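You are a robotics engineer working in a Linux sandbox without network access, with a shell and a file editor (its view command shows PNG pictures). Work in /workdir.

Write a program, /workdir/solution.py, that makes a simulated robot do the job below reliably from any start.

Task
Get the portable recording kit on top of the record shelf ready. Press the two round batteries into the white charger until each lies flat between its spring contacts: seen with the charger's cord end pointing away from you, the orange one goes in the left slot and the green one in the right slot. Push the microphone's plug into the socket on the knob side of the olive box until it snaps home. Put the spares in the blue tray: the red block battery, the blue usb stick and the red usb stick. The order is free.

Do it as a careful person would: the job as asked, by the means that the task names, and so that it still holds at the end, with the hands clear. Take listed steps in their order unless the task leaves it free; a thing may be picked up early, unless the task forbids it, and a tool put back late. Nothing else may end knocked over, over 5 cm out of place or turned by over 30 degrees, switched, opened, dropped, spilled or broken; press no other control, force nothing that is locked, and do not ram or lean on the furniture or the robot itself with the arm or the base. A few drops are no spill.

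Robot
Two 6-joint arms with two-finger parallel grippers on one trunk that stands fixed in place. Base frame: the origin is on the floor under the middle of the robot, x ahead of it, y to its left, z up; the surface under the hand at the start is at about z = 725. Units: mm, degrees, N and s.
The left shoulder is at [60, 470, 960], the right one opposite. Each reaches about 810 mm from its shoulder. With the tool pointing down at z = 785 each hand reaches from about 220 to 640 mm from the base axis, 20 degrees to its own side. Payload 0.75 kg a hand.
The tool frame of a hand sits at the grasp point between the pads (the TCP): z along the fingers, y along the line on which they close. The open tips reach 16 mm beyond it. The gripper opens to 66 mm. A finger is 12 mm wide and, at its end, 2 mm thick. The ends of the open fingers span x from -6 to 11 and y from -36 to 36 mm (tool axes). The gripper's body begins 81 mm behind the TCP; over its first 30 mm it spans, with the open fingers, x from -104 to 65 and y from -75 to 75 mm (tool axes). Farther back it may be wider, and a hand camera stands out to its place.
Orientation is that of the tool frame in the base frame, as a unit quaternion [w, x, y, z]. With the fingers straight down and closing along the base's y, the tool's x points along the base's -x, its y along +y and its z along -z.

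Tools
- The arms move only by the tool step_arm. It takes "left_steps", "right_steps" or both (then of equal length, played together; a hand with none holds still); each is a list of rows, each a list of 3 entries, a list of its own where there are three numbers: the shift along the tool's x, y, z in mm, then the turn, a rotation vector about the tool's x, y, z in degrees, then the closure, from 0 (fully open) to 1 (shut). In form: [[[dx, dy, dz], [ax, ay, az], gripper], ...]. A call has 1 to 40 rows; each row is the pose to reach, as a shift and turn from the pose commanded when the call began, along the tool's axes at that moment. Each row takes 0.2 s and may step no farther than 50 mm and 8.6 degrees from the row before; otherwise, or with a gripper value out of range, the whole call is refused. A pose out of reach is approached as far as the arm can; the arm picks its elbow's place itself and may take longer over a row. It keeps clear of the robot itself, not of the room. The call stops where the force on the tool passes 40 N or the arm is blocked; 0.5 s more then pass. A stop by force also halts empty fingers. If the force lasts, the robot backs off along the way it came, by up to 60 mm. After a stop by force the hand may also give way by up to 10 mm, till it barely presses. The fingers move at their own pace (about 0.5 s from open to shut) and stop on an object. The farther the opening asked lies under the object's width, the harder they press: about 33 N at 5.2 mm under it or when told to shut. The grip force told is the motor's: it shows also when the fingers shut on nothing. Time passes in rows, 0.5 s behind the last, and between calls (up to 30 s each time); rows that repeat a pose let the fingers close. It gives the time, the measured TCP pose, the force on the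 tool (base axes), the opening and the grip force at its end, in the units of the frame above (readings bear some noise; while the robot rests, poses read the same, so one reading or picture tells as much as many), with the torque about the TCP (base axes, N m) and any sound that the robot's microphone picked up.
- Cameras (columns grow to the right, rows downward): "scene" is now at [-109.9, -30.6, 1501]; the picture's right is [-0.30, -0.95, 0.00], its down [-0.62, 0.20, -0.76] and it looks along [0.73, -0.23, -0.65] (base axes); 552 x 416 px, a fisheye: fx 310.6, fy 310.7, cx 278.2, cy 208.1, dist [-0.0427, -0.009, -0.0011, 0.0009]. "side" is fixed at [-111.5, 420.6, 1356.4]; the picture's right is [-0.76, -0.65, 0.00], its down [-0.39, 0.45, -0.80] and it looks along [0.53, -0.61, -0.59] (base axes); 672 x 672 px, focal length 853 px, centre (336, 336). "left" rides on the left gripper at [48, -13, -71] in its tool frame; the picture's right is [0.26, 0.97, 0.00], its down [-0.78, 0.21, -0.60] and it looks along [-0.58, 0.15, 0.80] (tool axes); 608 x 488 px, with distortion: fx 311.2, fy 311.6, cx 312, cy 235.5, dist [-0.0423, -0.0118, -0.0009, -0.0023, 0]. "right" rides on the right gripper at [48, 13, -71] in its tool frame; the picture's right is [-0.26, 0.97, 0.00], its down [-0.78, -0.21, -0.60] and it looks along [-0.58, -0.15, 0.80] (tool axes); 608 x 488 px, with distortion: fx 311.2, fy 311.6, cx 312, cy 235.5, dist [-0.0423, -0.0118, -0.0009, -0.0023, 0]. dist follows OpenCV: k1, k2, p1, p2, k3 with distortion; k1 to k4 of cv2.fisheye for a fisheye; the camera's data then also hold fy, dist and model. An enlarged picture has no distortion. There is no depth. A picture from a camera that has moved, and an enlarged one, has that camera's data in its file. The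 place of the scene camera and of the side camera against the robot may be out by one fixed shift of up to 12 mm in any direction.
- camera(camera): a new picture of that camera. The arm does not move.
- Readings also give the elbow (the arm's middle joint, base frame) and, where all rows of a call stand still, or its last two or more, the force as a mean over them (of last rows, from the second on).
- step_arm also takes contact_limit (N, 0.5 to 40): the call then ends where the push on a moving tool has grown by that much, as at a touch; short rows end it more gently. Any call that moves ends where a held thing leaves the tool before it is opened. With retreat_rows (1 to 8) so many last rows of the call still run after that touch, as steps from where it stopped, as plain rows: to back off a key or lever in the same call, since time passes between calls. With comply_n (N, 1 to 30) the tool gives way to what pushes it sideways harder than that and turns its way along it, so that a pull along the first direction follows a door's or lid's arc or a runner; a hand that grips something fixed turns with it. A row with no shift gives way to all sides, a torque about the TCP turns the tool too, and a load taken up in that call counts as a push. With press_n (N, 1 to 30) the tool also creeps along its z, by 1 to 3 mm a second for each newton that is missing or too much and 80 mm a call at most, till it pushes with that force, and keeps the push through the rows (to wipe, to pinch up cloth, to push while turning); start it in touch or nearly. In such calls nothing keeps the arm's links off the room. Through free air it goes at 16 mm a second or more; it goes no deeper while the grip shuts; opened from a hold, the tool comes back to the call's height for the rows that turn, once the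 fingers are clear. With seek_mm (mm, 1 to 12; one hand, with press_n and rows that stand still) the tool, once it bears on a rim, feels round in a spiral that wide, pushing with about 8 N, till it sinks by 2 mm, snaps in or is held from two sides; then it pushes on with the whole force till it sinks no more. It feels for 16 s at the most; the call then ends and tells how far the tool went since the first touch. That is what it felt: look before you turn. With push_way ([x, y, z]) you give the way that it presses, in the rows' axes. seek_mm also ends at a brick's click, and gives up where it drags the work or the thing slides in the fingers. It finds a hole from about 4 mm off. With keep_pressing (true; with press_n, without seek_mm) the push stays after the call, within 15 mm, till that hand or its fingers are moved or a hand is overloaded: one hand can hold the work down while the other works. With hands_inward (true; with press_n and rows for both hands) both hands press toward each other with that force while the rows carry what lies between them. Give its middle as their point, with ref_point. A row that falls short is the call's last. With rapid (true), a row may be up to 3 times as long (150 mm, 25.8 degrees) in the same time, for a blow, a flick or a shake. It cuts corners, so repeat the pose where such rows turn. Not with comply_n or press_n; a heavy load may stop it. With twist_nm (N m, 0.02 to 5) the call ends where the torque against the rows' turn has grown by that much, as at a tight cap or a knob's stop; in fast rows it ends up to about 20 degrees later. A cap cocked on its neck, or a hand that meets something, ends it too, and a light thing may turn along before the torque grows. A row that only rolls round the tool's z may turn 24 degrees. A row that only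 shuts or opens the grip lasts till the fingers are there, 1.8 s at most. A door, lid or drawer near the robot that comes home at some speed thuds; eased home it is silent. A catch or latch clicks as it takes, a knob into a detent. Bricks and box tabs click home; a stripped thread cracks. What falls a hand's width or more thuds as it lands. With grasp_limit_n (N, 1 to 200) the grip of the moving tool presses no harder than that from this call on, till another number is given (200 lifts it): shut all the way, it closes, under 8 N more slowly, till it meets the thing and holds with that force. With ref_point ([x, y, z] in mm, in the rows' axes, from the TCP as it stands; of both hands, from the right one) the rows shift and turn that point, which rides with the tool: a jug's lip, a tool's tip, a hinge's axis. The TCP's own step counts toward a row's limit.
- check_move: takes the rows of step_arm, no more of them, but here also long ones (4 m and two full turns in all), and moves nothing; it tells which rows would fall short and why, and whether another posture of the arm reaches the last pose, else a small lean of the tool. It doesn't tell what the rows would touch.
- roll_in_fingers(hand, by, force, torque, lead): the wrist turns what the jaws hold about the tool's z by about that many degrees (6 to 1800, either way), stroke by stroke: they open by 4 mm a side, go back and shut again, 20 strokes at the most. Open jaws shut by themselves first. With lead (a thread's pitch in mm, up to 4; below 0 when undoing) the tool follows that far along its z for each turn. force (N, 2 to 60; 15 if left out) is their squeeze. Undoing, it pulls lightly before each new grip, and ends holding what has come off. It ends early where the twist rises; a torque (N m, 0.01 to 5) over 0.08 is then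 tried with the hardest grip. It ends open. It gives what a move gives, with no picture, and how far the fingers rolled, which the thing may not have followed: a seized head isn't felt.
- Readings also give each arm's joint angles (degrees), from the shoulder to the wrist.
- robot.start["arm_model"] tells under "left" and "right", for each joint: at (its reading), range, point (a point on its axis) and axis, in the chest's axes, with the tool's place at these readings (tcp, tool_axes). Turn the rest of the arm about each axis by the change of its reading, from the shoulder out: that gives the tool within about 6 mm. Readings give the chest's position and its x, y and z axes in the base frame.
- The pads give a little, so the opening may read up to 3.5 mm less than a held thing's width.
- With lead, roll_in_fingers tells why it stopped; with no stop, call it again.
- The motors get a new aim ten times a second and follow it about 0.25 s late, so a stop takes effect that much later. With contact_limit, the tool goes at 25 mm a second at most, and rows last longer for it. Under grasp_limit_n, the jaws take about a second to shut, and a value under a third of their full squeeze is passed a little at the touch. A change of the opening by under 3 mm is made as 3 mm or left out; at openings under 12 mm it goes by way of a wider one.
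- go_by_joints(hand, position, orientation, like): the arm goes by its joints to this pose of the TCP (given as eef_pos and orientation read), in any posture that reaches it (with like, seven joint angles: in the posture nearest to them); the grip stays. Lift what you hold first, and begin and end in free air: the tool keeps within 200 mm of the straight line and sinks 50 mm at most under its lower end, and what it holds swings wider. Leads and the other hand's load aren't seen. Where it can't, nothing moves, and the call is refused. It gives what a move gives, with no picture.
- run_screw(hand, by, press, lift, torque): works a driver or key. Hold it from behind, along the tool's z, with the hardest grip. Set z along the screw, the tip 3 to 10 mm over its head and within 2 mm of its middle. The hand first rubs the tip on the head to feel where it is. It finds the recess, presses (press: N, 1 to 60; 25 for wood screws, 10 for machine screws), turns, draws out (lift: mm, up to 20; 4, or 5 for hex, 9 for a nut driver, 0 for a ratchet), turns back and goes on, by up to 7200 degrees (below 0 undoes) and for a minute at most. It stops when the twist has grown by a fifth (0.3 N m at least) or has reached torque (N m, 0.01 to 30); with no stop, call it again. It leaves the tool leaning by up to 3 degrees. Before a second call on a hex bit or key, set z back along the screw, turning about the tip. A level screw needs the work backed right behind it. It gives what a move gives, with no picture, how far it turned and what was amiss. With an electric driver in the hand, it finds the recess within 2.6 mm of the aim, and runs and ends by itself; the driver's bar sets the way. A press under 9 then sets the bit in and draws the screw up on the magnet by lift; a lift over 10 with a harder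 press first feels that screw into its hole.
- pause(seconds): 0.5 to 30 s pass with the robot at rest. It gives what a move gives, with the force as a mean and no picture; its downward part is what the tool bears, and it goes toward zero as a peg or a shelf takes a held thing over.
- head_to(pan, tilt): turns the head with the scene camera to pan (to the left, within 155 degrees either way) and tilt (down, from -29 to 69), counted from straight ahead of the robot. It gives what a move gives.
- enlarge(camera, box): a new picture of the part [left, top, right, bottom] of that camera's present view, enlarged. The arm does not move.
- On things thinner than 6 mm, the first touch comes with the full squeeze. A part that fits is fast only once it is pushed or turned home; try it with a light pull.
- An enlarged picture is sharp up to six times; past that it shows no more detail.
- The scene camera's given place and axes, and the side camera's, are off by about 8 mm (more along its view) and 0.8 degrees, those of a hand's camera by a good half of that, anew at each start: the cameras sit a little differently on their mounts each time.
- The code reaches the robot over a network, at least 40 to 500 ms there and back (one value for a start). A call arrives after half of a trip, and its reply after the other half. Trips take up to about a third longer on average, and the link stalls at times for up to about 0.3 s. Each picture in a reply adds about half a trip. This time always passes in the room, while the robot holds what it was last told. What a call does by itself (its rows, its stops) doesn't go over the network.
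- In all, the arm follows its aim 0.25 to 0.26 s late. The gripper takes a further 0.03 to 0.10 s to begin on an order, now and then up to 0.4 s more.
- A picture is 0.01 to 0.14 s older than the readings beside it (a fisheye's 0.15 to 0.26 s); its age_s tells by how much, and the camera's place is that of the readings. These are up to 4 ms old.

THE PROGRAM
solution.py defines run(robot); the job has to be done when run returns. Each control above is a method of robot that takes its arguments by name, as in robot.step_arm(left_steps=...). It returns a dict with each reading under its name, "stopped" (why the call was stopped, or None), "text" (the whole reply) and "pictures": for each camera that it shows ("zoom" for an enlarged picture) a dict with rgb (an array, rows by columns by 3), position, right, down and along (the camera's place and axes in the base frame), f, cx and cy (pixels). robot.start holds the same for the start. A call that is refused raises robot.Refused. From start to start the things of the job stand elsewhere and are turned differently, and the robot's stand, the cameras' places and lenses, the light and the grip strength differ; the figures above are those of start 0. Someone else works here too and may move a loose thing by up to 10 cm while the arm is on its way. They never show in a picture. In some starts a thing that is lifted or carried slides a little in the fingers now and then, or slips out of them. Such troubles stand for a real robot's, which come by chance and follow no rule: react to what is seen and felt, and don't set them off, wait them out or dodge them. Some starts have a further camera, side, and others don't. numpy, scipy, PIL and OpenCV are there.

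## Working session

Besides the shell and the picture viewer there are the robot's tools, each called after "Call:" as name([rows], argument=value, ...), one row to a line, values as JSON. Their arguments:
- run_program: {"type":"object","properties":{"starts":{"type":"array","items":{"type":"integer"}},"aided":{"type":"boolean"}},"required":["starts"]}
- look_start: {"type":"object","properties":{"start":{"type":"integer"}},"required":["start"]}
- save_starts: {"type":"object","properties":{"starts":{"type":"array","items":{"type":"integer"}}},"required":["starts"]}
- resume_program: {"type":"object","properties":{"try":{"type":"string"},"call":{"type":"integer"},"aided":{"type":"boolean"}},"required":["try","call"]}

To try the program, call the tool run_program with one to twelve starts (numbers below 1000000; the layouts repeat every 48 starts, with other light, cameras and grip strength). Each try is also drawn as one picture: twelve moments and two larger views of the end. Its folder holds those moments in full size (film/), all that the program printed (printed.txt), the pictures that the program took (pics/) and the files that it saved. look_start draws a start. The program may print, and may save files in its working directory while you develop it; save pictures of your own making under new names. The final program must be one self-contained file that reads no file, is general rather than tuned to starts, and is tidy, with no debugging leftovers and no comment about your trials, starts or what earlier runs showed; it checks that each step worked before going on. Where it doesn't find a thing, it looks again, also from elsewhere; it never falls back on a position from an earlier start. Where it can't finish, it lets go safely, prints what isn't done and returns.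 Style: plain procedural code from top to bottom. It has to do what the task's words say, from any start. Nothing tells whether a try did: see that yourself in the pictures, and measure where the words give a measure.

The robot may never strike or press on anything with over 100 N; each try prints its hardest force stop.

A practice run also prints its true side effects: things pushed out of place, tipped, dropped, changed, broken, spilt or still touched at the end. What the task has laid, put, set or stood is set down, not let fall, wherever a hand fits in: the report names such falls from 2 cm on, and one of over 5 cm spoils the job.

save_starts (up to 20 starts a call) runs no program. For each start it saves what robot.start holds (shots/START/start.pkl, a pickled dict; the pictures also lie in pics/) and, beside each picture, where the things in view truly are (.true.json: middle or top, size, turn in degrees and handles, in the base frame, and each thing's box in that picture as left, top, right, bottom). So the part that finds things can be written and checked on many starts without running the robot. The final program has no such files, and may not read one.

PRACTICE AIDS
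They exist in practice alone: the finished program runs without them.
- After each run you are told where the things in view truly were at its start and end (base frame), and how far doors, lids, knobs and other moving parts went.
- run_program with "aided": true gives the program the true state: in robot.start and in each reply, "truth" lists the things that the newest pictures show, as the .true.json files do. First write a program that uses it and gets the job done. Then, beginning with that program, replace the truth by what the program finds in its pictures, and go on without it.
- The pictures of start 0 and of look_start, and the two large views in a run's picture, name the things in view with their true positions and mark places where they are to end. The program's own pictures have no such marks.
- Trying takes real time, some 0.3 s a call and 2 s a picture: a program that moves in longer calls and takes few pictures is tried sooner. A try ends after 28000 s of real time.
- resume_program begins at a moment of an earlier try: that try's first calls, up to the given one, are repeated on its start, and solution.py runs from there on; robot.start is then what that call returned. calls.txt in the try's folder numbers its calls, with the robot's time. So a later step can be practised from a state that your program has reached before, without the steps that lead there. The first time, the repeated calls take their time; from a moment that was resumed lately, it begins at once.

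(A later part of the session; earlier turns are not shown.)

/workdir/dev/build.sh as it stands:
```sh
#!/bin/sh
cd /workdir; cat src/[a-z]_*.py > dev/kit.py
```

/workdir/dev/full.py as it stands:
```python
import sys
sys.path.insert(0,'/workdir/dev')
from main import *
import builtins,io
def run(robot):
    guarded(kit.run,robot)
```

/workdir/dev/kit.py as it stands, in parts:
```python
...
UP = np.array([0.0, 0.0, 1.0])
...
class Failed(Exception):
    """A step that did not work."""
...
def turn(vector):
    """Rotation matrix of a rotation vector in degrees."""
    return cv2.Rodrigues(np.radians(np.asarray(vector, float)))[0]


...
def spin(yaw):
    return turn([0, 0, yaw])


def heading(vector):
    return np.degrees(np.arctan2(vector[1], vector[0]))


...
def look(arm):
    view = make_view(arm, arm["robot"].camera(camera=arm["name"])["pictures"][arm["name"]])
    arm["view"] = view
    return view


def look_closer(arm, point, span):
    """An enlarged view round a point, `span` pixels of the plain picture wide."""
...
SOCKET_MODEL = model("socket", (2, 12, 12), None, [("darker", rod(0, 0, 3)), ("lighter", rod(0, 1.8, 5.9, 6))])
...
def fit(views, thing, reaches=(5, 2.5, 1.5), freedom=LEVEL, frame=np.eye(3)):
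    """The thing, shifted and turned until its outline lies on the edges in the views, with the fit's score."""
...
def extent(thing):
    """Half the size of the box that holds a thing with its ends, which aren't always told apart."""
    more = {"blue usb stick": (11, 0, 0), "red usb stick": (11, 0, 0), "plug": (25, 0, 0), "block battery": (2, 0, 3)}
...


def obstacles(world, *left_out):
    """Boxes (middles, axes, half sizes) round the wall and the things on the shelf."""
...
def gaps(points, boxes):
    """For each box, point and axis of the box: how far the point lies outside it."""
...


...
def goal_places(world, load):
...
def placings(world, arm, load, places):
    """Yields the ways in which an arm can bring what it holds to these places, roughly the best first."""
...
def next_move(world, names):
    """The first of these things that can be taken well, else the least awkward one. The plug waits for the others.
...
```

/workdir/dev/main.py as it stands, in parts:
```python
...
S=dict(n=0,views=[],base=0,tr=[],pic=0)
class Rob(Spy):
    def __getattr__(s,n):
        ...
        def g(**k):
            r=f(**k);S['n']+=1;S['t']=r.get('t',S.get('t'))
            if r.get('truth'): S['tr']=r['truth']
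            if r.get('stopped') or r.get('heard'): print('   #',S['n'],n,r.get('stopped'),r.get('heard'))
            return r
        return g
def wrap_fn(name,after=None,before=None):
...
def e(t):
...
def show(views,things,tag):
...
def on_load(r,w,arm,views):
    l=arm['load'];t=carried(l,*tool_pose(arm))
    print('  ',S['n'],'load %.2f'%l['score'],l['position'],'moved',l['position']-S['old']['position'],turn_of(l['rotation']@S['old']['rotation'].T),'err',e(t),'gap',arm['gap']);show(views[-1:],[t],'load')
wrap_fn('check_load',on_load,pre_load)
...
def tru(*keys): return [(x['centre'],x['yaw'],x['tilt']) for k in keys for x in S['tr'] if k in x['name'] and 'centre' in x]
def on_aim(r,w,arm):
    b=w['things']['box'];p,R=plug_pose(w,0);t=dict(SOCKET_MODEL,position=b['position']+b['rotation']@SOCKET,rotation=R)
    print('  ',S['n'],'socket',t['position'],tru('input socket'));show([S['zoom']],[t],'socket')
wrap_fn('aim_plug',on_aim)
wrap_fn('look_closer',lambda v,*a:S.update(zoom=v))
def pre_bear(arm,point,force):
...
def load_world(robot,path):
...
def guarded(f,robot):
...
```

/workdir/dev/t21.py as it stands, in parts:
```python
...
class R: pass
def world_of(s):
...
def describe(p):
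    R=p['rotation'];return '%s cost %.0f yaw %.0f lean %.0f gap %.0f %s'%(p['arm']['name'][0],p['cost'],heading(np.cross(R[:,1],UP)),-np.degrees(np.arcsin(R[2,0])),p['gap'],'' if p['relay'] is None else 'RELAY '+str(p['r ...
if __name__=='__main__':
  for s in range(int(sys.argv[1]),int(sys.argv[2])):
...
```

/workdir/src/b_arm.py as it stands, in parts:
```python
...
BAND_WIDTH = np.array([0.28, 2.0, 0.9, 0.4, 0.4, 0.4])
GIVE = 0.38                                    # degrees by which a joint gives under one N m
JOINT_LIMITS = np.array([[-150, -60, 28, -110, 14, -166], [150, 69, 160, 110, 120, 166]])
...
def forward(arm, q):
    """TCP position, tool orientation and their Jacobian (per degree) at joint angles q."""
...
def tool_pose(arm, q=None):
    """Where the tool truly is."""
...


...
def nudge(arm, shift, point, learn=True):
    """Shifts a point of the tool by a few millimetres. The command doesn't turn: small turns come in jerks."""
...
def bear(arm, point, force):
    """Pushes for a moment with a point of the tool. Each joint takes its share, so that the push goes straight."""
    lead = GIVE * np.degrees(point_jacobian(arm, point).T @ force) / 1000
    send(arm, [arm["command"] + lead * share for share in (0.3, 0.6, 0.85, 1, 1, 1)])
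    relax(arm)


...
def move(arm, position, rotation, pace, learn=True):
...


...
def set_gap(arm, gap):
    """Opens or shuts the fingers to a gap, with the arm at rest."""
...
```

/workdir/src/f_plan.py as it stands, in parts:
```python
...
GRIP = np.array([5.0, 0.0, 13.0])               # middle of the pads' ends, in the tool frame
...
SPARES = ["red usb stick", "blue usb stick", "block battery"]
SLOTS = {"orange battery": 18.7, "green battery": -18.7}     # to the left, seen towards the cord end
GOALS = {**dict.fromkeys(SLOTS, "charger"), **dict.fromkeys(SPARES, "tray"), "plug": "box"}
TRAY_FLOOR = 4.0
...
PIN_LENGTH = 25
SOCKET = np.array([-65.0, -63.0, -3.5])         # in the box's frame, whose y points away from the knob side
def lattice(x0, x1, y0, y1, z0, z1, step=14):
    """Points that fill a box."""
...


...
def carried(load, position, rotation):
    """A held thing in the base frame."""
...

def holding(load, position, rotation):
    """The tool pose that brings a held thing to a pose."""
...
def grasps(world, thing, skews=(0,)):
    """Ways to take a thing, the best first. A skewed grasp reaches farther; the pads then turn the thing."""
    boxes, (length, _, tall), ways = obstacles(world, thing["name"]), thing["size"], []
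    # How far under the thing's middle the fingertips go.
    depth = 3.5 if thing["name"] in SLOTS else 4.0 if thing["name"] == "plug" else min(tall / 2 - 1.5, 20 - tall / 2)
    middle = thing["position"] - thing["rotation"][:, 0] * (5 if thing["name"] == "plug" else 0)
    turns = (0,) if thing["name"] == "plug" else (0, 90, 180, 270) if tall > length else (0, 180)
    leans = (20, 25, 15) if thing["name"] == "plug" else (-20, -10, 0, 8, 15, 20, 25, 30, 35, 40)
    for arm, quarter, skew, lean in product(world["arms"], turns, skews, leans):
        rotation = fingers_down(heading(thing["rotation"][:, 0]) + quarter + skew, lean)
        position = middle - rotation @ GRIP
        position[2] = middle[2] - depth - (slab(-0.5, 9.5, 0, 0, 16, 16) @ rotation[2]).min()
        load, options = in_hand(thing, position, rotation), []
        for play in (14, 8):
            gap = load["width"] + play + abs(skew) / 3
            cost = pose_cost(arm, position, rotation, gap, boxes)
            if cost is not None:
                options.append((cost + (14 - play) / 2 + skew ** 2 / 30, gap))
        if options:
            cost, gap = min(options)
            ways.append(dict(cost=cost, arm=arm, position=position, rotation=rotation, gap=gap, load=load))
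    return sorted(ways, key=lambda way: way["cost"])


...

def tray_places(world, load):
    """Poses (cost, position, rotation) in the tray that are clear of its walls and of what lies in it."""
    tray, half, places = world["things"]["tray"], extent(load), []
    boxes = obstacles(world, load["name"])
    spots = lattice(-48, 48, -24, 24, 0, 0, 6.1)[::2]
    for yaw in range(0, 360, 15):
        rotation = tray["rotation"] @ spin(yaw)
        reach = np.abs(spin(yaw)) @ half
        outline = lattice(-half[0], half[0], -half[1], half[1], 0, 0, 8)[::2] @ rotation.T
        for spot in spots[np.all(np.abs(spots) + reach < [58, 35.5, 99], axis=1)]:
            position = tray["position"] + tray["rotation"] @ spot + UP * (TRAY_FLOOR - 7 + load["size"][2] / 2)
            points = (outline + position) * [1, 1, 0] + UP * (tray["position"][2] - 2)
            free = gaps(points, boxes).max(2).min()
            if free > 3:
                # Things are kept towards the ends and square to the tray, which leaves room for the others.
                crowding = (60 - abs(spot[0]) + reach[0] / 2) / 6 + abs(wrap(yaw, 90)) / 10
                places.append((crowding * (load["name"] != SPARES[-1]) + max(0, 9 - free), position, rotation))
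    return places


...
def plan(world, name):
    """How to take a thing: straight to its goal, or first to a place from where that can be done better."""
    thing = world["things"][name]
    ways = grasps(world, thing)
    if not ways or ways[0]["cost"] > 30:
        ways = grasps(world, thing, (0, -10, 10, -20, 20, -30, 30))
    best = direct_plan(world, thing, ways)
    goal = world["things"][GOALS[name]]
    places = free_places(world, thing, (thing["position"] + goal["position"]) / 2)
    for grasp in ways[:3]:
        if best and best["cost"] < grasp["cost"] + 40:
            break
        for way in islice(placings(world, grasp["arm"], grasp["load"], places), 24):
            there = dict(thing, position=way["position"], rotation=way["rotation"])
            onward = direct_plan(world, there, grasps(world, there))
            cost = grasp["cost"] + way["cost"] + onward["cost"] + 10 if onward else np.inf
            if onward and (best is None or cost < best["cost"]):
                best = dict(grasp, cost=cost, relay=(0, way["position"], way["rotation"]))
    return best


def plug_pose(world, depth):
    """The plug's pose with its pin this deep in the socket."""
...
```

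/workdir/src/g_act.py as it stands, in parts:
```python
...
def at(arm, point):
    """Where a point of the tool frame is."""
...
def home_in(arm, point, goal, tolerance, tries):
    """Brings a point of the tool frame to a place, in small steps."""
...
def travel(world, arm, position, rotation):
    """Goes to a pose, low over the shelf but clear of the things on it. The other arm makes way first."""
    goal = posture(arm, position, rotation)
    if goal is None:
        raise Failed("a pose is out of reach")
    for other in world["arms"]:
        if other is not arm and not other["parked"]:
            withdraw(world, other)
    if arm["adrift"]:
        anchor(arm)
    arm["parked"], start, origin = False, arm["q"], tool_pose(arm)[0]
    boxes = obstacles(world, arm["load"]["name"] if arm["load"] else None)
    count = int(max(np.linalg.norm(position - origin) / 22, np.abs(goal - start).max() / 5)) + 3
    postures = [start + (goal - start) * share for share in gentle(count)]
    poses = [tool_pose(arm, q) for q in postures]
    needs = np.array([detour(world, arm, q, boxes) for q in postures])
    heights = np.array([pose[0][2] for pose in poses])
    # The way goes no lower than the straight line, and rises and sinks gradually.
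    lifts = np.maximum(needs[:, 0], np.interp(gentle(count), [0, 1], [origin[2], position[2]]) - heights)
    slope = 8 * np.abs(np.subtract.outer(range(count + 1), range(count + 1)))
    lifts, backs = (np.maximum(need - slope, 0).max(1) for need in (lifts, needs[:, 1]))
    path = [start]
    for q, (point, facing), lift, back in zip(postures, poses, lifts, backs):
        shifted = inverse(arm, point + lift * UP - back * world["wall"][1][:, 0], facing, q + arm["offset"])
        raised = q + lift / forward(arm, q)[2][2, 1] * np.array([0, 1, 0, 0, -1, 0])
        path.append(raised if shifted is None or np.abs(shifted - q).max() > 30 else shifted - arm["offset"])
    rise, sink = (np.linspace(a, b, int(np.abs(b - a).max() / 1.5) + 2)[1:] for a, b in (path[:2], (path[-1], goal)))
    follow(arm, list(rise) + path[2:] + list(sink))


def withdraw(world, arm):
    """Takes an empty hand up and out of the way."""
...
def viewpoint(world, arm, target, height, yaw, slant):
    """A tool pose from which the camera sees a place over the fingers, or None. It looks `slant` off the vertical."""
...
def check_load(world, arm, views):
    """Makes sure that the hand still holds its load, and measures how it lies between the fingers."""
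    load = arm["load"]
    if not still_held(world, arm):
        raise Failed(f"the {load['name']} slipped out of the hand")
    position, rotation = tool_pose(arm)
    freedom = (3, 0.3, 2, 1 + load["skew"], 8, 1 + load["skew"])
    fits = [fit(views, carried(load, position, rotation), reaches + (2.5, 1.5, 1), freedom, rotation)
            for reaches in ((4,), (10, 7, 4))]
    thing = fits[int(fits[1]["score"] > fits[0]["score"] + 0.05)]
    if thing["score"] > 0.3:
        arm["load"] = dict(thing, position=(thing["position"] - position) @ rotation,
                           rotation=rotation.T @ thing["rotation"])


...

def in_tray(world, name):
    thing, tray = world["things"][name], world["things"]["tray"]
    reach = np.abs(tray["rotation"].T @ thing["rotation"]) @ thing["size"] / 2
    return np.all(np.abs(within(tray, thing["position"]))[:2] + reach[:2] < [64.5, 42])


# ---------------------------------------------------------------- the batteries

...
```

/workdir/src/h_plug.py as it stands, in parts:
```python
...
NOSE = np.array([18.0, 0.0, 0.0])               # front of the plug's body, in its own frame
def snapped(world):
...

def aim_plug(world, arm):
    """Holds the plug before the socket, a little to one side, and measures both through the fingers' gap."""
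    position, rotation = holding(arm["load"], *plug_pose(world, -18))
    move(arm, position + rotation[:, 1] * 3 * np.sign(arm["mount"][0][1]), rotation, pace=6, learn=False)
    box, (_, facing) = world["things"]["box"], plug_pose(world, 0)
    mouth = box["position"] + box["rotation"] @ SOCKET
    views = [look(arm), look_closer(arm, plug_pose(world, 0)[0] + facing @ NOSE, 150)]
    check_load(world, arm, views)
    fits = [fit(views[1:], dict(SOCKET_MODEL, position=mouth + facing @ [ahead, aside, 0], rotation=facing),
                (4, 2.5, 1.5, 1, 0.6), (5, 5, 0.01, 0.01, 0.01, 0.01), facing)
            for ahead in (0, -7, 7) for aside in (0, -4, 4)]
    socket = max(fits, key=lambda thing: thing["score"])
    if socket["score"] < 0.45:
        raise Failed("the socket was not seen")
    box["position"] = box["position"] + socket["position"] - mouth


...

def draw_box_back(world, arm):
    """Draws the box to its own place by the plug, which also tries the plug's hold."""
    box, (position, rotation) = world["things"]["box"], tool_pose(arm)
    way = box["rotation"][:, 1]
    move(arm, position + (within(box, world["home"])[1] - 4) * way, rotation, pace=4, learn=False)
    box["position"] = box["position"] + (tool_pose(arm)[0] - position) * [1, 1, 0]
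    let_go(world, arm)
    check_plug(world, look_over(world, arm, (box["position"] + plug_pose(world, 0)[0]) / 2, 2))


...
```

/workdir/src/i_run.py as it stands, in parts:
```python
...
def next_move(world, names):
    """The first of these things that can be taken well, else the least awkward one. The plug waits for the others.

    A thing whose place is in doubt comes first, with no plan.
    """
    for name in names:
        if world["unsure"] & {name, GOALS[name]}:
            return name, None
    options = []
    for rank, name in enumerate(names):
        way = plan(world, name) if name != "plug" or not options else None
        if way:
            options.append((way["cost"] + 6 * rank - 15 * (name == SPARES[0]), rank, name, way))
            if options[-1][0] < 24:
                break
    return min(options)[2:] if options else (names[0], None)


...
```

```bash
cd /workdir && cp -r src src_bak_$(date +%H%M) && python3 - <<'EOF'
import re
def sub(path, old, new):
    s=open(path).read(); assert s.count(old)==1, (path, old, s.count(old)); open(path,'w').write(s.replace(old,new))
s=open('src/h_plug.py').read()
a=s.index('def aim_plug'); b=s.index('def draw_box_back')
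new='''def socket_shift(world, view):
    """How far from its known place, across the line of sight, a view shows the socket; None if it doesn't."""
    box, view = world["things"]["box"], dict(view, free=np.ones(view["rgb"].shape[:2], np.float32))
    mouth, facing = box["position"] + box["rotation"] @ SOCKET, plug_pose(world, 0)[1]
    fits = [fit([view], dict(SOCKET_MODEL, position=mouth + view["axes"] @ [across, down, 0], rotation=facing),
                (4, 2.5, 1.5, 1, 0.6), (5, 5, 0.01, 0.01, 0.01, 0.01), view["axes"])
            for across, down in product((0, -5, 5), repeat=2)]
    socket = max(fits, key=lambda thing: thing["score"])
    return socket["position"] - mouth if socket["score"] > 0.45 else None


def side_views(world, arm):
    """The other hand's enlarged view of the held plug and the socket, if it can get one."""
    helper = next(other for other in world["arms"] if other is not arm)
    position, rotation = plug_pose(world, -8)
    target, bearing = position + rotation @ NOSE, heading(rotation[:, 0])
    poses = (viewpoint(world, helper, target, 185, bearing - angle * helper["side"], slant)
             for angle, slant in product((65, 55, 45), (52, 58, 63)))
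    pose = next((pose for pose in poses if pose), None)
    if pose is None:
        return []
    travel(world, helper, *pose)
    set_gap(helper, 66)
    view = look_closer(helper, target, 115)
    withdraw(world, helper)
    shift = socket_shift(world, view)
    if shift is None:
        return []
    # The view is shifted to agree on the socket, and the fingers that hide things in it are the holder's.
    position, rotation = tool_pose(arm)
    return [dict(view, place=view["place"] - shift, tcp=position, tool=rotation, gap=arm["gap"])]


def aim_plug(world, arm):
    """Holds the plug before the socket, so far to one side that this shows between the fingers, and measures both."""
    box = world["things"]["box"]
    mouth = box["position"] + box["rotation"] @ SOCKET
    for more in (0, 5, -5):
        position, rotation = holding(arm["load"], *plug_pose(world, -18))
        aside = 0.7 * arm["mount"][0][1] + more
        move(arm, position + aside * rotation[:, 1], rotation, pace=6, learn=False)
        views = [look(arm), look_closer(arm, mouth - 15 * box["rotation"][:, 1], 150)]
        shift = socket_shift(world, views[1])
        if shift is not None:
            break
    else:
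        raise Failed("the socket was not seen")
    ray = mouth + shift - views[1]["place"]
    box["position"] = box["position"] + shift - ray * shift[2] / ray[2]
    check_load(world, arm, views + side_views(world, arm))


def push_plug(world, arm, raised, force):
    """Guides the pin into the socket until the plug's body touches squarely, and then pushes hard."""
    load, (position, rotation) = arm["load"], plug_pose(world, 0)
    position, way = position + raised * UP, rotation[:, 0]
    nose, line = load["position"] + load["rotation"] @ NOSE, position + rotation @ NOSE
    move(arm, *holding(load, position - 8 * way, rotation), pace=4)
    for depth in (-4, 4, 12, 18):
        home_in(arm, nose, line + depth * way, 1.0, 3)
    for _ in range(3):
        home_in(arm, nose, line + (PIN_LENGTH - 3) * way, 0.8, 3)
        nudge(arm, line + (PIN_LENGTH + 0.3) * way - at(arm, nose), nose, learn=False)
        if np.linalg.norm(np.cross(at(arm, nose) - line, way)) < 1.1:
            break
    bear(arm, nose, force * way - 2 * UP)


def plug_in(world, arm):
    """Pushes the held plug home. Further pushes are aimed afresh, and vary in force and height."""
    position, rotation = plug_pose(world, -32)
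    travel(world, arm, *holding(arm["load"], position + 10 * UP, rotation))
    for raised, force in ((0, 21), (0, 23), (1.5, 25), (-1.5, 25)):
        aim_plug(world, arm)
        push_plug(world, arm, raised, force)
        if snapped(world):
            return
    raise Failed("the plug didn't snap home")


'''
open('src/h_plug.py','w').write(s[:a]+new+s[b:])
sub('src/g_act.py','''        if other is not arm and not other["parked"]:''','''        if other is not arm and not other["parked"] and not other["load"]:''')
sub('src/g_act.py','''The other arm makes way first."""''','''An idle other arm makes way first."""''')
sub('src/g_act.py','''    freedom = (3, 0.3, 2, 1 + load["skew"], 8, 1 + load["skew"])
    fits = [fit(views, carried(load, position, rotation), reaches + (2.5, 1.5, 1), freedom, rotation)
            for reaches in ((4,), (10, 7, 4))]
    thing = fits[int(fits[1]["score"] > fits[0]["score"] + 0.05)]
''','''    freedom, fits = (3, 0.7, 2, 1 + load["skew"], 8, 1 + load["skew"]), []
    for pitch, reaches in ((0, (4,)), (0, (10, 7, 4)), (-12, (7, 4)), (12, (7, 4))):
        swivel = turn([0, pitch, 0])
        start = dict(load, position=GRIP + swivel @ (load["position"] - GRIP), rotation=swivel @ load["rotation"])
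        fits.append(fit(views, carried(start, position, rotation), reaches + (2.5, 1.5, 1), freedom, rotation))
    thing = max(fits, key=lambda thing: thing["score"] + 0.05 * (thing is fits[0]))
''')
sub('src/b_arm.py','''GIVE = 0.38                                    # degrees by which a joint gives under one N m''','''GIVE = np.array([0.45, 0.38, 0.3, 0.38, 0.38, 0.38])         # degrees by which a joint gives under one N m''')
sub('src/i_run.py','''- 15 * (name == SPARES[0])''','''- 60 * (name == SPARES[0])''')
sub('src/f_plan.py','''GOALS = {**dict.fromkeys(SLOTS, "charger"), **dict.fromkeys(SPARES, "tray"), "plug": "box"}''','''GOALS = {"red usb stick": "tray", "orange battery": "charger", "green battery": "charger",
         "blue usb stick": "tray", "block battery": "tray", "plug": "box"}''')
sub('src/f_plan.py','''    spots = lattice(-48, 48, -24, 24, 0, 0, 6.1)[::2]
''','''    spots = lattice(-48, 48, -24, 24, 0, 0, 6.1)[::2]
    more = any(name not in world["things"] or not in_tray(world, name) for name in SPARES if name != load["name"])
''')
sub('src/f_plan.py','''crowding * (load["name"] != SPARES[-1])''','''crowding * more''')
sub('src/f_plan.py','''(0, -10, 10, -20, 20, -30, 30))''','''(0, -10, 10, -20, 20, -30, 30, -40, 40))''')
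sub('src/f_plan.py','''(-20, -10, 0, 8, 15, 20, 25, 30, 35, 40)''','''(-20, -10, 0, 8, 15, 20, 25, 30, 35, 40, 45)''')
s=open('src/g_act.py').read()
a=s.index('def in_tray'); b=s.index('# ---------------------------------------------------------------- the batteries')
fn=s[a:b]; open('src/g_act.py','w').write(s[:a]+s[b:])
sub('src/f_plan.py','def tray_places(', fn+'def tray_places(')
EOF
sh dev/build.sh
python3 - <<'EOF'
def sub(path, old, new):
    s=open(path).read(); assert s.count(old)==1, (path, old, s.count(old)); open(path,'w').write(s.replace(old,new))
sub('/workdir/dev/main.py','''            if r.get('stopped') or r.get('heard'): print('   #',S['n'],n,r.get('stopped'),r.get('heard'))''','''            if r.get('stopped') or r.get('heard'):
                h='left' if 'left_steps' in k or k.get('hand')=='left' else 'right'
                print('   #',S['n'],n,str(r.get('stopped'))[:75],r.get('heard'),np.round(r[h+'_eef_pos']),np.round(r[h+'_wrist_force']),np.round(r[h+'_joint angles']),len(k.get(h+'_steps',[])))''')
sub('/workdir/dev/main.py','''show(views[-1:],[t],'load')''','''show(views[-2:],[t],'load')''')
sub('/workdir/dev/main.py','''t['position'],tru('input socket'));show([S['zoom']],[t],'socket')''','''t['position'],tru('input socket'))''')
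sub('/workdir/dev/main.py','''wrap_fn('look_closer',lambda v,*a:S.update(zoom=v))''','''def on_shift(r,w,v):
    b=w['things']['box'];p,R=plug_pose(w,0);t=dict(SOCKET_MODEL,position=b['position']+b['rotation']@SOCKET+(0 if r is None else r),rotation=R)
    print('  ',S['n'],'shift',v['arm']['name'],r);show([dict(v)],[t],'socket')
wrap_fn('socket_shift',on_shift)''')
sub('/workdir/dev/main.py','''err',e(t),'gap',arm['gap'])''','''err',e(t),'gap',arm['gap'],'tilt %.1f'%(90+np.degrees(np.arcsin(t['rotation'][2,0]))),[x[2] for x in tru('microphone plug')] if t['name']=='plug' else '')''')
EOF
cat > solution.py <<'EOF'
import sys
sys.path.insert(0,'/workdir/dev')
from main import *
def go(robot):
    p=robot.start['right_eef_pos']
    for path in ('037_start5/snap193','037_start14/snap221','037_start9/snap193'):
        w=pickle.load(open('/workdir/runs/'+path+'.pkl','rb'))
        a=w['arms'][1]
        if np.linalg.norm(forward(a,a['q'])[0]-p)<0.6: break
    else: print('no match');return
    print(path)
    w=load_world(robot,'/workdir/runs/'+path+'.pkl')
    for a in w['arms']: kit.look(a)
    kit.plug_in(w,w['arms'][1])
    kit.draw_box_back(w,w['arms'][1])
def run(robot): guarded(go,robot)
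EOF
grep -n plug_in runs/037_start*/printed.txt
```

```text
runs/037_start14/printed.txt:50:   221 plug_in
runs/037_start5/printed.txt:42:   193 plug_in
runs/037_start5/printed.txt:51:   229 plug_in
runs/037_start5/printed.txt:60:   266 plug_in
runs/037_start5/printed.txt:69:   303 plug_in
runs/037_start5/printed.txt:78:   339 plug_in
runs/037_start9/printed.txt:42:   193 plug_in
```

Call:
resume_program(try="037_start5", call=193, aided=true)

```text
start 5: the program ran to its end; ended at 507 s after 34 calls; force stops 0; side effects: none; picture: runs/038_start5/film.png
truly, at the start (base frame, mm): rechargeable battery middle [343.0, -133.0, 732.0], turned 93.0 degrees; first charger slot top [449.0, -107.0, 743.0], turned 90.0 degrees; rechargeable battery middle [290.0, -16.0, 732.0], turned -9.0 degrees; second charger slot top [411.0, -107.0, 743.0], turned 90.0 degrees; usb stick middle [351.0, 90.0, 729.0], turned 90.0 degrees; blue battery tray middle [501.0, 123.0, 732.0], turned 177.0 degrees; usb stick middle [571.0, 20.0, 729.0], turned 90.0 degrees; block battery middle [328.0, 33.0, 749.0], turned -12.0 degrees; microphone plug middle [358.0, -250.0, 731.0], turned 90.0 degrees; interface input socket middle [457.0, -214.0, 748.0], turned -90.0 degrees; interface gain knob middle [449.0, -250.0, 748.0], turned to 135.0 degrees (shut 0.0, open 270.0); interface volume knob middle [449.0, -330.0, 753.0], turned to 135.0 degrees (shut 0.0, open 270.0); microphone cord middle [419.0, -372.0, 742.0]; battery charger middle [430.0, -100.0, 739.0], turned 180.0 degrees; olive audio interface middle [520.0, -280.0, 751.0], turned -90.0 degrees; charger mains cord middle [542.0, -165.0, 729.0]
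truly, at the end (base frame, mm): rechargeable battery middle [447.0, -108.0, 750.0], turned -89.0 degrees; first charger slot top [446.0, -108.0, 743.0], turned 91.0 degrees; rechargeable battery middle [407.0, -108.0, 750.0], turned -89.0 degrees; second charger slot top [408.0, -108.0, 743.0], turned 91.0 degrees; usb stick middle [466.0, 123.0, 733.0], turned 177.0 degrees; blue battery tray middle [502.0, 122.0, 732.0], turned 177.0 degrees; usb stick middle [571.0, 20.0, 729.0], turned 90.0 degrees; block battery middle [521.0, 131.0, 753.0], turned 86.0 degrees; microphone plug middle [436.0, -214.0, 747.0], turned -87.0 degrees; interface input socket middle [456.0, -213.0, 747.0], turned -87.0 degrees; interface gain knob middle [449.0, -250.0, 747.0], turned to 135.0 degrees (shut 0.0, open 270.0); olive audio interface middle [522.0, -276.0, 751.0], turned -87.0 degrees; interface volume knob middle [453.0, -330.0, 752.0], turned to 135.0 degrees (shut 0.0, open 270.0); charger mains cord middle [540.0, -163.0, 729.0]; microphone cord middle [400.0, -381.0, 740.0]; battery charger middle [427.0, -101.0, 739.0], turned -179.0 degrees
truly, parts that move: interface gain knob turns from 0 (shut) to 270 (open) degrees: 135 at the start, 135 to 135 on the way, 135 at the end; interface volume knob turns from 0 (shut) to 270 (open) degrees: 135 at the start, 135 to 135 on the way, 135 at the end
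037_start5/snap193
   195 plug_in
   200 shift right [0.23 0.02 0.29]
   204 shift left [ 0.41  1.13 -1.71]
   204 load 0.49 [-1.89  0.34 14.24] moved [-3.08  0.34  0.77] [-0.02 -0.29  0.01] err [ 7.19 -1.12  0.89  0.27] gap 10.8 tilt 90.1 [90]
   204 socket [ 526.72 -213.52  748.52] [([521.0, -214.0, 747.0], -88.0, 90)]
   216 push [ 526.93 -213.07  748.16] [([499.0, -214.0, 747.0], -88.0, 91), ([521.0, -214.0, 747.0], -88.0, 90)]
   # 217 step_arm None snap [ 501. -218.  760.] [-36.  -7.   2.] [ 33.  40.   0.  91. -13.  37.  40.] 6
   218 pushed [ 529.87 -211.27  750.1 ] [([503.0, -212.0, 749.0], -90.0, 89), ([522.0, -212.0, 748.0], -90.0, 89)]
   227 see box True 0.64 0.17 [ 527.37 -275.97  752.02] [5.37 0.03 1.02 0.03]
   227 plug sits 0.78 [9.   2.17 1.59 0.3 ] True
t 507.0
calls 227 real 151
```

Call:
resume_program(try="037_start14", call=221, aided=true)

```text
start 14: the program ran to its end; ended at 593 s after 78 calls; force stops 3, the hardest at 40 N; side effects: none; picture: runs/039_start14/film.png
truly, at the start (base frame, mm): rechargeable battery middle [327.0, -138.0, 732.0], turned 160.0 degrees; first charger slot top [499.0, -57.0, 743.0], turned 90.0 degrees; rechargeable battery middle [391.0, 25.0, 732.0], turned 157.0 degrees; second charger slot top [461.0, -57.0, 743.0], turned 90.0 degrees; usb stick middle [401.0, 140.0, 729.0], turned 90.0 degrees; blue battery tray middle [569.0, 169.0, 732.0], turned -153.0 degrees; usb stick middle [621.0, 70.0, 729.0], turned 90.0 degrees; block battery middle [348.0, 172.0, 749.0], turned -67.0 degrees; microphone plug middle [408.0, -200.0, 731.0], turned 90.0 degrees; interface input socket middle [507.0, -164.0, 748.0], turned -90.0 degrees; interface gain knob middle [499.0,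 -200.0, 748.0], turned to 135.0 degrees (shut 0.0, open 270.0); battery charger middle [480.0, -50.0, 739.0], turned 180.0 degrees; interface volume knob middle [499.0, -280.0, 753.0], turned to 135.0 degrees (shut 0.0, open 270.0); microphone cord middle [469.0, -322.0, 742.0]; olive audio interface middle [570.0, -230.0, 751.0], turned -90.0 degrees; charger mains cord middle [592.0, -115.0, 729.0]
truly, at the end (base frame, mm): rechargeable battery middle [493.0, -59.0, 750.0], turned -89.0 degrees; first charger slot top [493.0, -59.0, 743.0], turned 91.0 degrees; rechargeable battery middle [456.0, -59.0, 750.0], turned 91.0 degrees; second charger slot top [455.0, -59.0, 743.0], turned 91.0 degrees; usb stick middle [542.0, 151.0, 733.0], turned 26.0 degrees; blue battery tray middle [572.0, 168.0, 732.0], turned -154.0 degrees; usb stick middle [608.0, 170.0, 733.0], turned 6.0 degrees; block battery middle [561.0, 176.0, 753.0], turned -64.0 degrees; microphone plug middle [486.0, -164.0, 748.0], turned -86.0 degrees; interface input socket middle [506.0, -163.0, 748.0], turned -86.0 degrees; interface gain knob middle [500.0, -199.0, 748.0], turned to 135.0 degrees (shut 0.0, open 270.0); olive audio interface middle [573.0, -224.0, 751.0], turned -86.0 degrees; interface volume knob middle [506.0, -279.0, 752.0], turned to 135.0 degrees (shut 0.0, open 270.0); microphone cord middle [455.0, -327.0, 741.0]; charger mains cord middle [590.0, -115.0, 729.0]; battery charger middle [474.0, -52.0, 739.0], turned -179.0 degrees
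truly, parts that move: interface gain knob turns from 0 (shut) to 270 (open) degrees: 135 at the start, 135 to 135 on the way, 135 at the end; interface volume knob turns from 0 (shut) to 270 (open) degrees: 135 at the start, 135 to 135 on the way, 135 at the end
037_start14/snap221
   223 plug_in
   228 shift right [ 0.49  4.09 -0.17]
   232 shift left [1.56 0.43 1.53]
   232 load 0.62 [-2.16  0.56 14.52] moved [-1.64  0.56 -0.3 ] [-0.07 -8.6  -0.55] err [-1.47  1.1   0.3   0.72] gap 10.5 tilt 98.8 [99]
   232 socket [ 568.13 -161.24  747.3 ] [([571.0, -162.0, 747.0], -88.0, 90)]
   242 push [ 567.75 -161.52  747.16] [([550.0, -162.0, 747.0], -88.0, 90), ([571.0, -162.0, 747.0], -89.0, 90)]
   # 243 step_arm stopped in row 5 (right hand): the force on the tool passed its limit at 40 None [ 547. -160.  765.] [ 5.  4. -1.] [33. 55.  0. 58. -2. 60. 34.] 6
   244 pushed [ 569.15 -160.07  748.78] [([551.0, -160.0, 749.0], -88.0, 90), ([572.0, -160.0, 748.0], -90.0, 89)]
   247 shift right [0.32 1.06 0.12]
   250 shift left [1.81 0.67 1.36]
   250 load 0.56 [-1.4   0.69 14.4 ] moved [ 0.77  0.13 -0.11] [-0.01  0.73 -0.1 ] err [-0.91  0.02 -2.09  0.24] gap 10.6 tilt 90.3 [89]
   250 socket [ 568.62 -160.19  747.3 ] [([571.0, -161.0, 747.0], -89.0, 90)]
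   263 push [ 567.02 -160.33  747.24] [([550.0, -161.0, 747.0], -88.0, 90), ([571.0, -161.0, 747.0], -90.0, 90)]
   # 264 step_arm stopped in row 4 (right hand): the force on the tool passed its limit at 40 None [ 546. -160.  764.] [6. 6. 2.] [34. 54.  0. 61. -4. 57. 35.] 6
   265 pushed [ 568.38 -159.6   748.58] [([551.0, -161.0, 748.0], -88.0, 90), ([572.0, -160.0, 747.0], -90.0, 90)]
   268 shift right [0.58 0.77 0.43]
   271 shift left [1.7  0.52 1.48]
   271 load 0.56 [-0.95  0.8  14.21] moved [ 0.45  0.11 -0.19] [-0.01  0.24 -0.09] err [-0.7  -0.12 -1.97  0.38] gap 10.6 tilt 90.7 [90]
   271 socket [ 569.79 -159.46  747.3 ] [([572.0, -160.0, 747.0], -90.0, 90)]
   287 push [ 568.03 -159.3   747.87] [([551.0, -160.0, 747.0], -88.0, 88), ([572.0, -160.0, 747.0], -90.0, 90)]
   # 288 step_arm stopped in row 4 (right hand): the force on the tool passed its limit at 40 snap [ 548. -160.  764.] [8. 6. 1.] [33. 54.  0. 60. -3. 58. 35.] 6
   289 pushed [ 569.15 -159.72  748.69] [([553.0, -160.0, 748.0], -90.0, 89), ([572.0, -160.0, 748.0], -90.0, 89)]
   299 see box True 0.66 0.16 [ 572.63 -226.4   750.8 ] [-0.37 -2.4  -0.2   0.22]
   299 plug sits 0.41 [ 2.28 -0.77 -0.67 -0.23] True
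t 592.7
calls 299 real 304
```

```bash
cd /workdir && python3 - <<'EOF'
import cv2,numpy as np
ims=[]
for r in ('038_start5','039_start14'):
    ims.append(np.hstack([cv2.resize(cv2.imread(f'runs/{r}/v{k:03d}.jpg'),(500,400)) for k in range(4)]))
cv2.imwrite('/tmp/m.png',np.vstack(ims))
EOF
```

```text
(no output)
```

View /tmp/m.png

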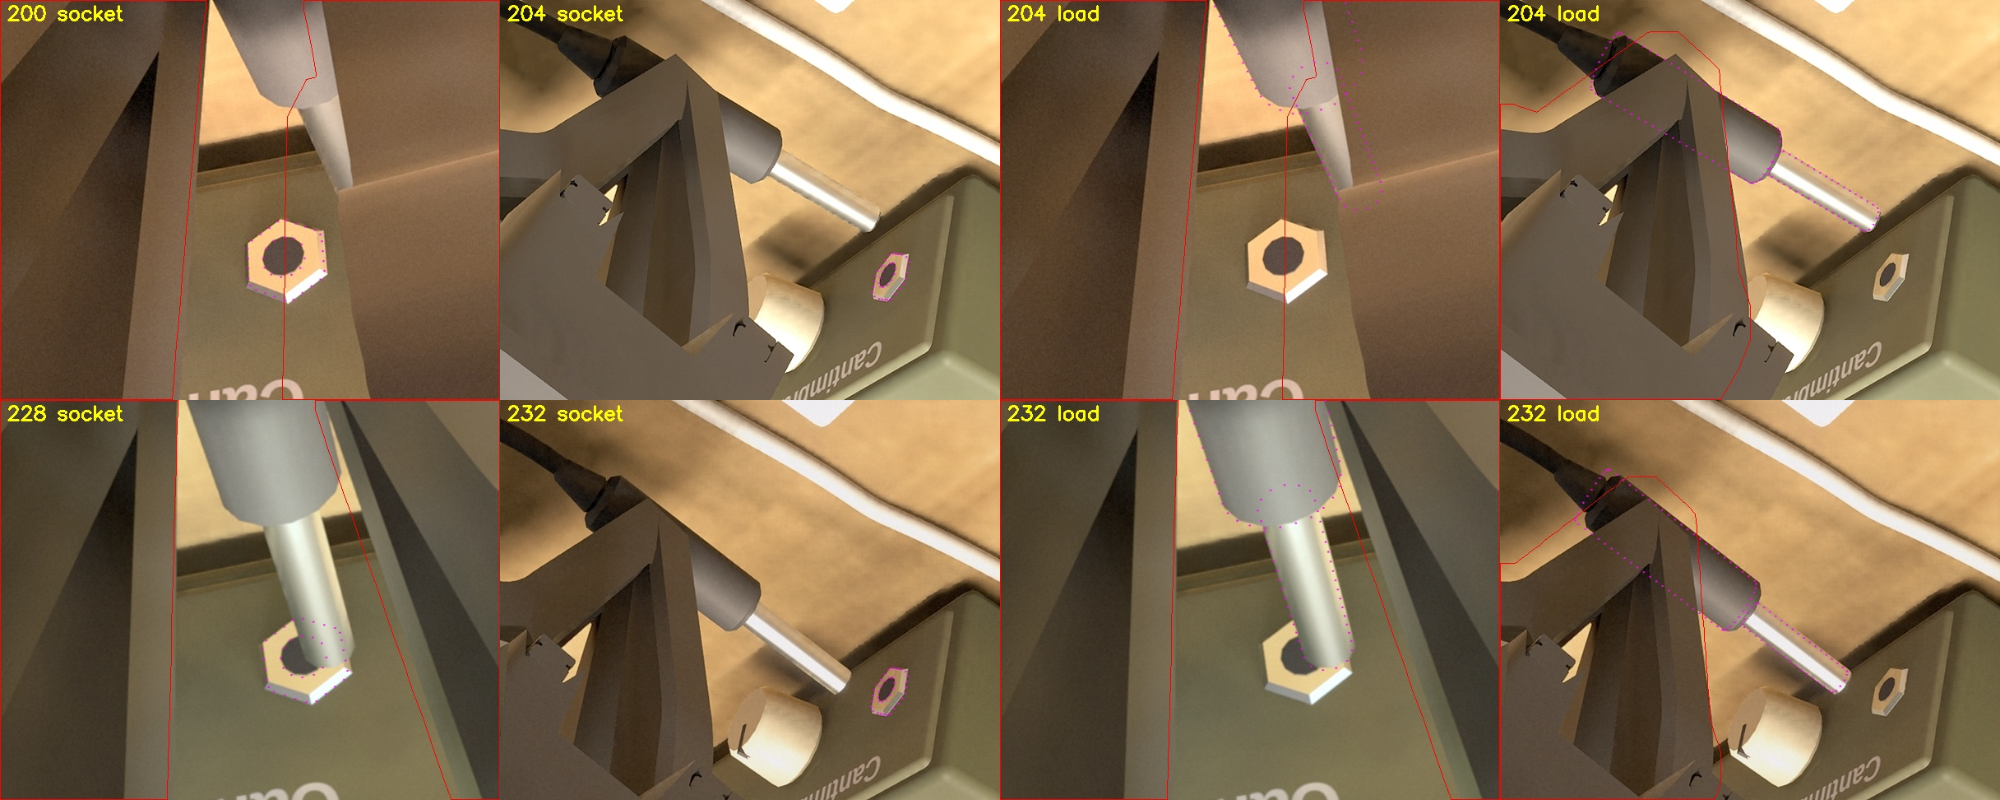

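```bash
cd /workdir && cat > dev/ed.py <<'EOF'
def sub(path, old, new):
    path='/workdir/'+path
    s=open(path).read(); assert s.count(old)==1, (path, old, s.count(old)); open(path,'w').write(s.replace(old,new))
EOF
cd dev && python3 - <<'EOF'
from ed import sub
sub('src/h_plug.py','plug_pose(world, -18))\n        aside = 0.7 * arm["mount"][0][1] + more','plug_pose(world, -22))\n        aside = 0.4 * arm["mount"][0][1] - 6 * arm["side"] + more')
sub('src/h_plug.py','((0, 21), (0, 23), (1.5, 25), (-1.5, 25))','((0, 27), (0, 29), (1.5, 31), (-1.5, 31))')
sub('src/h_plug.py','plug_pose(world, -8)\n    target','plug_pose(world, -10)\n    target')
sub('src/b_arm.py','(0.3, 0.6, 0.85, 1, 1, 1)','(0.35, 0.7, 1, 1, 1)')
EOF
cd .. && sh dev/build.sh
```

```text
(no output)
```

Call:
resume_program(try="037_start14", call=221, aided=true)

```text
start 14: the program ran to its end; ended at 524 s after 37 calls; force stops 1, the hardest at 40 N; side effects: none; picture: runs/040_start14/film.png
truly, at the start (base frame, mm): rechargeable battery middle [327.0, -138.0, 732.0], turned 160.0 degrees; first charger slot top [499.0, -57.0, 743.0], turned 90.0 degrees; rechargeable battery middle [391.0, 25.0, 732.0], turned 157.0 degrees; second charger slot top [461.0, -57.0, 743.0], turned 90.0 degrees; usb stick middle [401.0, 140.0, 729.0], turned 90.0 degrees; blue battery tray middle [569.0, 169.0, 732.0], turned -153.0 degrees; usb stick middle [621.0, 70.0, 729.0], turned 90.0 degrees; block battery middle [348.0, 172.0, 749.0], turned -67.0 degrees; microphone plug middle [408.0, -200.0, 731.0], turned 90.0 degrees; interface input socket middle [507.0, -164.0, 748.0], turned -90.0 degrees; interface gain knob middle [499.0, -200.0, 748.0], turned to 135.0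 degrees (shut 0.0, open 270.0); battery charger middle [480.0, -50.0, 739.0], turned 180.0 degrees; interface volume knob middle [499.0, -280.0, 753.0], turned to 135.0 degrees (shut 0.0, open 270.0); microphone cord middle [469.0, -322.0, 742.0]; olive audio interface middle [570.0, -230.0, 751.0], turned -90.0 degrees; charger mains cord middle [592.0, -115.0, 729.0]
truly, at the end (base frame, mm): rechargeable battery middle [493.0, -59.0, 750.0], turned -89.0 degrees; first charger slot top [493.0, -59.0, 743.0], turned 91.0 degrees; rechargeable battery middle [456.0, -59.0, 750.0], turned 91.0 degrees; second charger slot top [455.0, -59.0, 743.0], turned 91.0 degrees; usb stick middle [542.0, 151.0, 733.0], turned 26.0 degrees; blue battery tray middle [572.0, 168.0, 732.0], turned -154.0 degrees; usb stick middle [608.0, 170.0, 733.0], turned 6.0 degrees; block battery middle [561.0, 176.0, 753.0], turned -64.0 degrees; microphone plug middle [487.0, -165.0, 748.0], turned -86.0 degrees; interface input socket middle [507.0, -164.0, 748.0], turned -86.0 degrees; interface gain knob middle [501.0, -200.0, 748.0], turned to 135.0 degrees (shut 0.0, open 270.0); olive audio interface middle [575.0, -225.0, 751.0], turned -86.0 degrees; interface volume knob middle [507.0, -280.0, 752.0], turned to 135.0 degrees (shut 0.0, open 270.0); microphone cord middle [453.0, -329.0, 741.0]; charger mains cord middle [590.0, -115.0, 729.0]; battery charger middle [474.0, -52.0, 739.0], turned -179.0 degrees
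truly, parts that move: interface gain knob turns from 0 (shut) to 270 (open) degrees: 135 at the start, 135 to 135 on the way, 135 at the end; interface volume knob turns from 0 (shut) to 270 (open) degrees: 135 at the start, 135 to 135 on the way, 135 at the end
037_start14/snap221
   223 plug_in
   228 shift right [ 0.63  4.32 -0.07]
   232 shift left [1.09 0.11 1.44]
   232 load 0.70 [-3.1   0.64 14.95] moved [-2.58  0.64  0.13] [-0.17 -8.39 -0.65] err [-0.41 -0.67  0.15  1.73] gap 10.6 tilt 98.4 [99]
   232 socket [ 568.43 -161.02  747.3 ] [([571.0, -162.0, 747.0], -88.0, 90)]
   246 push [ 568.02 -161.18  746.72] [([549.0, -162.0, 747.0], -88.0, 90), ([571.0, -161.0, 747.0], -89.0, 90)]
   # 247 step_arm stopped in row 4 (right hand): the force on the tool passed its limit at 40 snap [ 548. -160.  766.] [12.  7. -1.] [33. 55.  0. 58. -2. 60. 34.] 5
   248 pushed [ 571.01 -159.69  748.91] [([552.0, -160.0, 749.0], -90.0, 89), ([572.0, -160.0, 749.0], -90.0, 89)]
   258 see box True 0.69 0.16 [ 574.14 -227.    750.8 ] [-0.86 -2.   -0.2   0.31]
   258 plug sits 0.38 [ 2.3  -1.44 -0.7   1.03] True
t 523.6
calls 258 real 122
```

```bash
cd /workdir && nproc && cat > dev/t33.py <<'EOF'
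from t21 import *
from multiprocessing import Pool
def sim(args):
    s,dx,seed=args
    w=world_of(s);w['unsure']=set();t0=time.time();out=[];T=w['things']
    rng=np.random.default_rng(seed*100+s)
    for t in T.values(): t['position']=t['position']+[dx,0,0]
    w['wall']=(w['wall'][0]+[dx+12,0,0],)+w['wall'][1:]
    if seed:
        name=['red usb stick','blue usb stick','orange battery','green battery','block battery','tray'][rng.integers(6)]
        x0=T['charger']['position'][0]-430
        for k in range(500):
            p=T[name]['position']+spin(rng.uniform(0,360))[:,0]*rng.uniform(30,100);R=spin(rng.uniform(-30,30))@T[name]['rotation']
            P=(lattice(-1,1,-1,1,0,0,.3)*extent(T[name]))@R.T+p
            if gaps(P,obstacles(w,name))[...,:2].max(2).min()>12 and P[:,0].min()>245+x0 and P[:,0].max()<610+x0 and P[:,1].max()<T['charger']['position'][1]+370 and np.linalg.norm(p-T['tray']['position'])>(75 if name!='tray' else 0): break
        T[name]=dict(T[name],position=p,rotation=R);out.append('MOVED %s %s %.0f'%(name[:6],p[:2].round(),heading(R[:,0])))
    names=[n for n in GOALS if n!='plug']
    for k in range(12):
        if not names: break
        name,p=next_move(w,names)
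        if p is None: out.append('NONE '+str(names));break
        out.append(name[:3]+' '+describe(p))
        if p['relay'] is not None: T[name]=dict(T[name],position=p['relay'][1],rotation=p['relay'][2]);continue
        way=next(placings(w,p['arm'],p['load'],goal_places(w,p['load'])))
        T[name]=dict(T[name],position=way['position'],rotation=way['rotation']);names.remove(name)
    return '%d %.0fs '%(s,time.time()-t0)+'|'.join(out).replace(' cost ','').replace('yaw ','y').replace('lean ','l').replace('gap ','g')
if __name__=='__main__':
    dx,seed=float(sys.argv[1]),int(sys.argv[2])
    with Pool(4) as P:
        for r in P.imap(sim,[(s,dx,seed) for s in range(36)]): print(r,flush=True)
EOF
OMP_NUM_THREADS=1 timeout 570 python3 dev/t33.py 5 0 | sed 's/ g[0-9]* / /g'
```

```text
2
0 10s red l21 y-0 l30 |ora r16 y-26 l8 |gre r17 y-79 l15 |blu l6 y180 l8 |blo l0 y66 l8 
1 18s red l20 y-0 l30 |ora r16 y32 l8 |gre r16 y86 l8 |blo l4 y-173 l8 |blu l12 y180 l-0 
2 11s red l20 y-0 l30 |ora r16 y-44 l8 |gre r21 y19 l20 |blu l6 y180 l8 |blo l1 y-112 l8 
3 11s red l22 y-0 l30 |ora r16 y92 l8 |gre r18 y29 l15 |blu l6 y180 l8 |blo l0 y-39 l8 
4 9s red l20 y-0 l30 |ora r16 y9 l8 |gre r17 y41 l15 |blu l6 y180 l8 |blo l0 y-21 l8 
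5 12s red l40 y-10 l40 |ora r16 y-9 l8 |gre r16 y93 l8 |blu l6 y180 l8 |blo l0 y-12 l8 
6 17s red l12 y-0 l25 |blu l10 y-0 l8 |blo l0 y-16 l8 |gre l18 y-68 l15 |ora l25 y-72 l25 
7 12s red l20 y-0 l30 |ora r16 y14 l8 |gre r16 y3 l8 |blu l6 y180 l8 |blo l0 y-14 l8 
8 12s red l40 y-10 l40 |ora r16 y-78 l8 |gre r16 y92 l8 |blu l7 y-0 l15 |blo l0 y78 l8 
9 13s red l40 y-10 l40 |ora r16 y93 l8 |gre r16 y3 l8 |blu l6 y180 l8 |blo l0 y173 l8 
10 17s red l42 y-10 l45 |gre r17 y19 l8 |blu l7 y-0 l15 |blo l0 y-93 l8 |ora r26 y-23 l8 
11 11s red l20 y-0 l30 |ora r16 y30 l8 |gre r16 y67 l8 |blu l6 y-0 l8 |blo l0 y26 l8 
12 12s red l40 y-10 l40 |ora r16 y88 l8 |gre r16 y47 l8 |blu l7 y180 l8 |blo l3 y-31 l20 
13 13s red l22 y-0 l30 |ora r16 y70 l8 |gre r16 y84 l8 |blu l7 y-0 l15 |blo l0 y-79 l8 
14 115s red l40 y-10 l40 |blu l6 y180 l8 |blo l0 y-67 l8 |ora r26 y160 l8 |gre l30 y-23 l8 RELAY [392.   0.]|gre r17 y-0 l8 
15 15s red l12 y-0 l25 |gre l18 y-47 l20 |blu l6 y-0 l8 |blo l0 y43 l8 |ora l25 y-50 l25 
16 13s red l40 y-10 l40 |ora r16 y180 l8 |gre r18 y-12 l15 |blu l6 y180 l8 |blo l0 y-4 l8 
17 10s red l20 y-0 l30 |ora r16 y8 l8 |gre r16 y46 l8 |blu l6 y180 l8 |blo l0 y20 l8 
18 9s red l24 y-0 l30 |ora r16 y-37 l8 |gre r16 y179 l8 |blu l7 y180 l15 |blo l0 y-126 l8 
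19 15s red l20 y-0 l30 |gre r16 y119 l8 |blu l6 y180 l8 |blo l0 y68 l8 |ora r30 y59 l20 
20 9s red l20 y-0 l30 |ora r16 y48 l8 |gre r16 y117 l8 |blu l6 y180 l8 |blo l0 y-112 l8 
21 18s red l40 y-10 l40 |ora r16 y58 l15 |gre r16 y-50 l8 |blu l10 y180 l15 |blo l2 y-112 l15 
22 12s red l20 y-0 l30 |ora r16 y-42 l8 |gre r16 y-18 l8 |blu l6 y180 l8 |blo l0 y-63 l8 
23 17s red l20 y-0 l30 |ora r16 y49 l8 |gre r16 y5 l8 |blo l4 y61 l8 |blu l11 y-0 l15 
24 13s red l45 y-10 l40 |gre r17 y-68 l8 |blu l6 y-0 l8 |blo l0 y-88 l8 |ora r26 y91 l8 
25 15s red l54 y-10 l40 |ora r16 y117 l8 |blu l7 y-0 l15 |blo l0 y-87 l8 |gre r16 y86 l8 
26 24s red l24 y-0 l35 |blo l4 y30 l8 |blu l12 y-0 l-0 |gre l24 y-2 l30 |ora r33 y76 l25 
27 11s red l20 y-0 l30 |ora r16 y91 l8 |gre r16 y49 l8 |blu l6 y180 l8 |blo l0 y-79 l8 
28 10s red l40 y-10 l40 |ora r16 y66 l8 |gre r16 y72 l8 |blu l6 y180 l8 |blo l0 y-158 l8 
29 16s red l12 y-0 l25 |ora l22 y71 l25 |gre l18 y-96 l20 |blo l4 y-19 l8 |blu l12 y180 l-0 
30 11s red l20 y-0 l30 |ora r16 y-39 l8 |gre r16 y133 l8 |blu l6 y180 l8 |blo l0 y-157 l8 
31 13s red l20 y-0 l30 |ora r16 y-168 l8 |gre r17 y94 l15 |blu l7 y180 l8 |blo l0 y-63 l8 
32 10s red l45 y-10 l40 |ora r16 y61 l8 |gre r17 y16 l8 |blu l6 y180 l8 |blo l1 y-79 l15 
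33 10s red l20 y-0 l30 |ora r16 y0 l8 |gre r16 y116 l8 |blu l6 y180 l8 |blo l0 y170 l8 
34 11s red l21 y-0 l35 |blu l6 y-0 l8 |blo l0 y-13 l8 |ora r31 y-2 l20 |gre l37 y-63 l-20 
35 9s red l12 y-0 l25 |blu l6 y-0 l8 |blo l0 y-168 l8 |gre r19 y31 l8 |ora l30 y-61 l-20 
```

```bash
cd /workdir && sed -i 's/Pool(4)/Pool(1)/' dev/t33.py && cp dev/kit.py /tmp/kit_bak.py && (OMP_NUM_THREADS=1 nohup sh -c 'python3 dev/t33.py 2 1; python3 dev/t33.py 2 2' > /tmp/t33.txt 2>&1 &) ; cp dev/full.py solution.py
```

```text
(no output)
```

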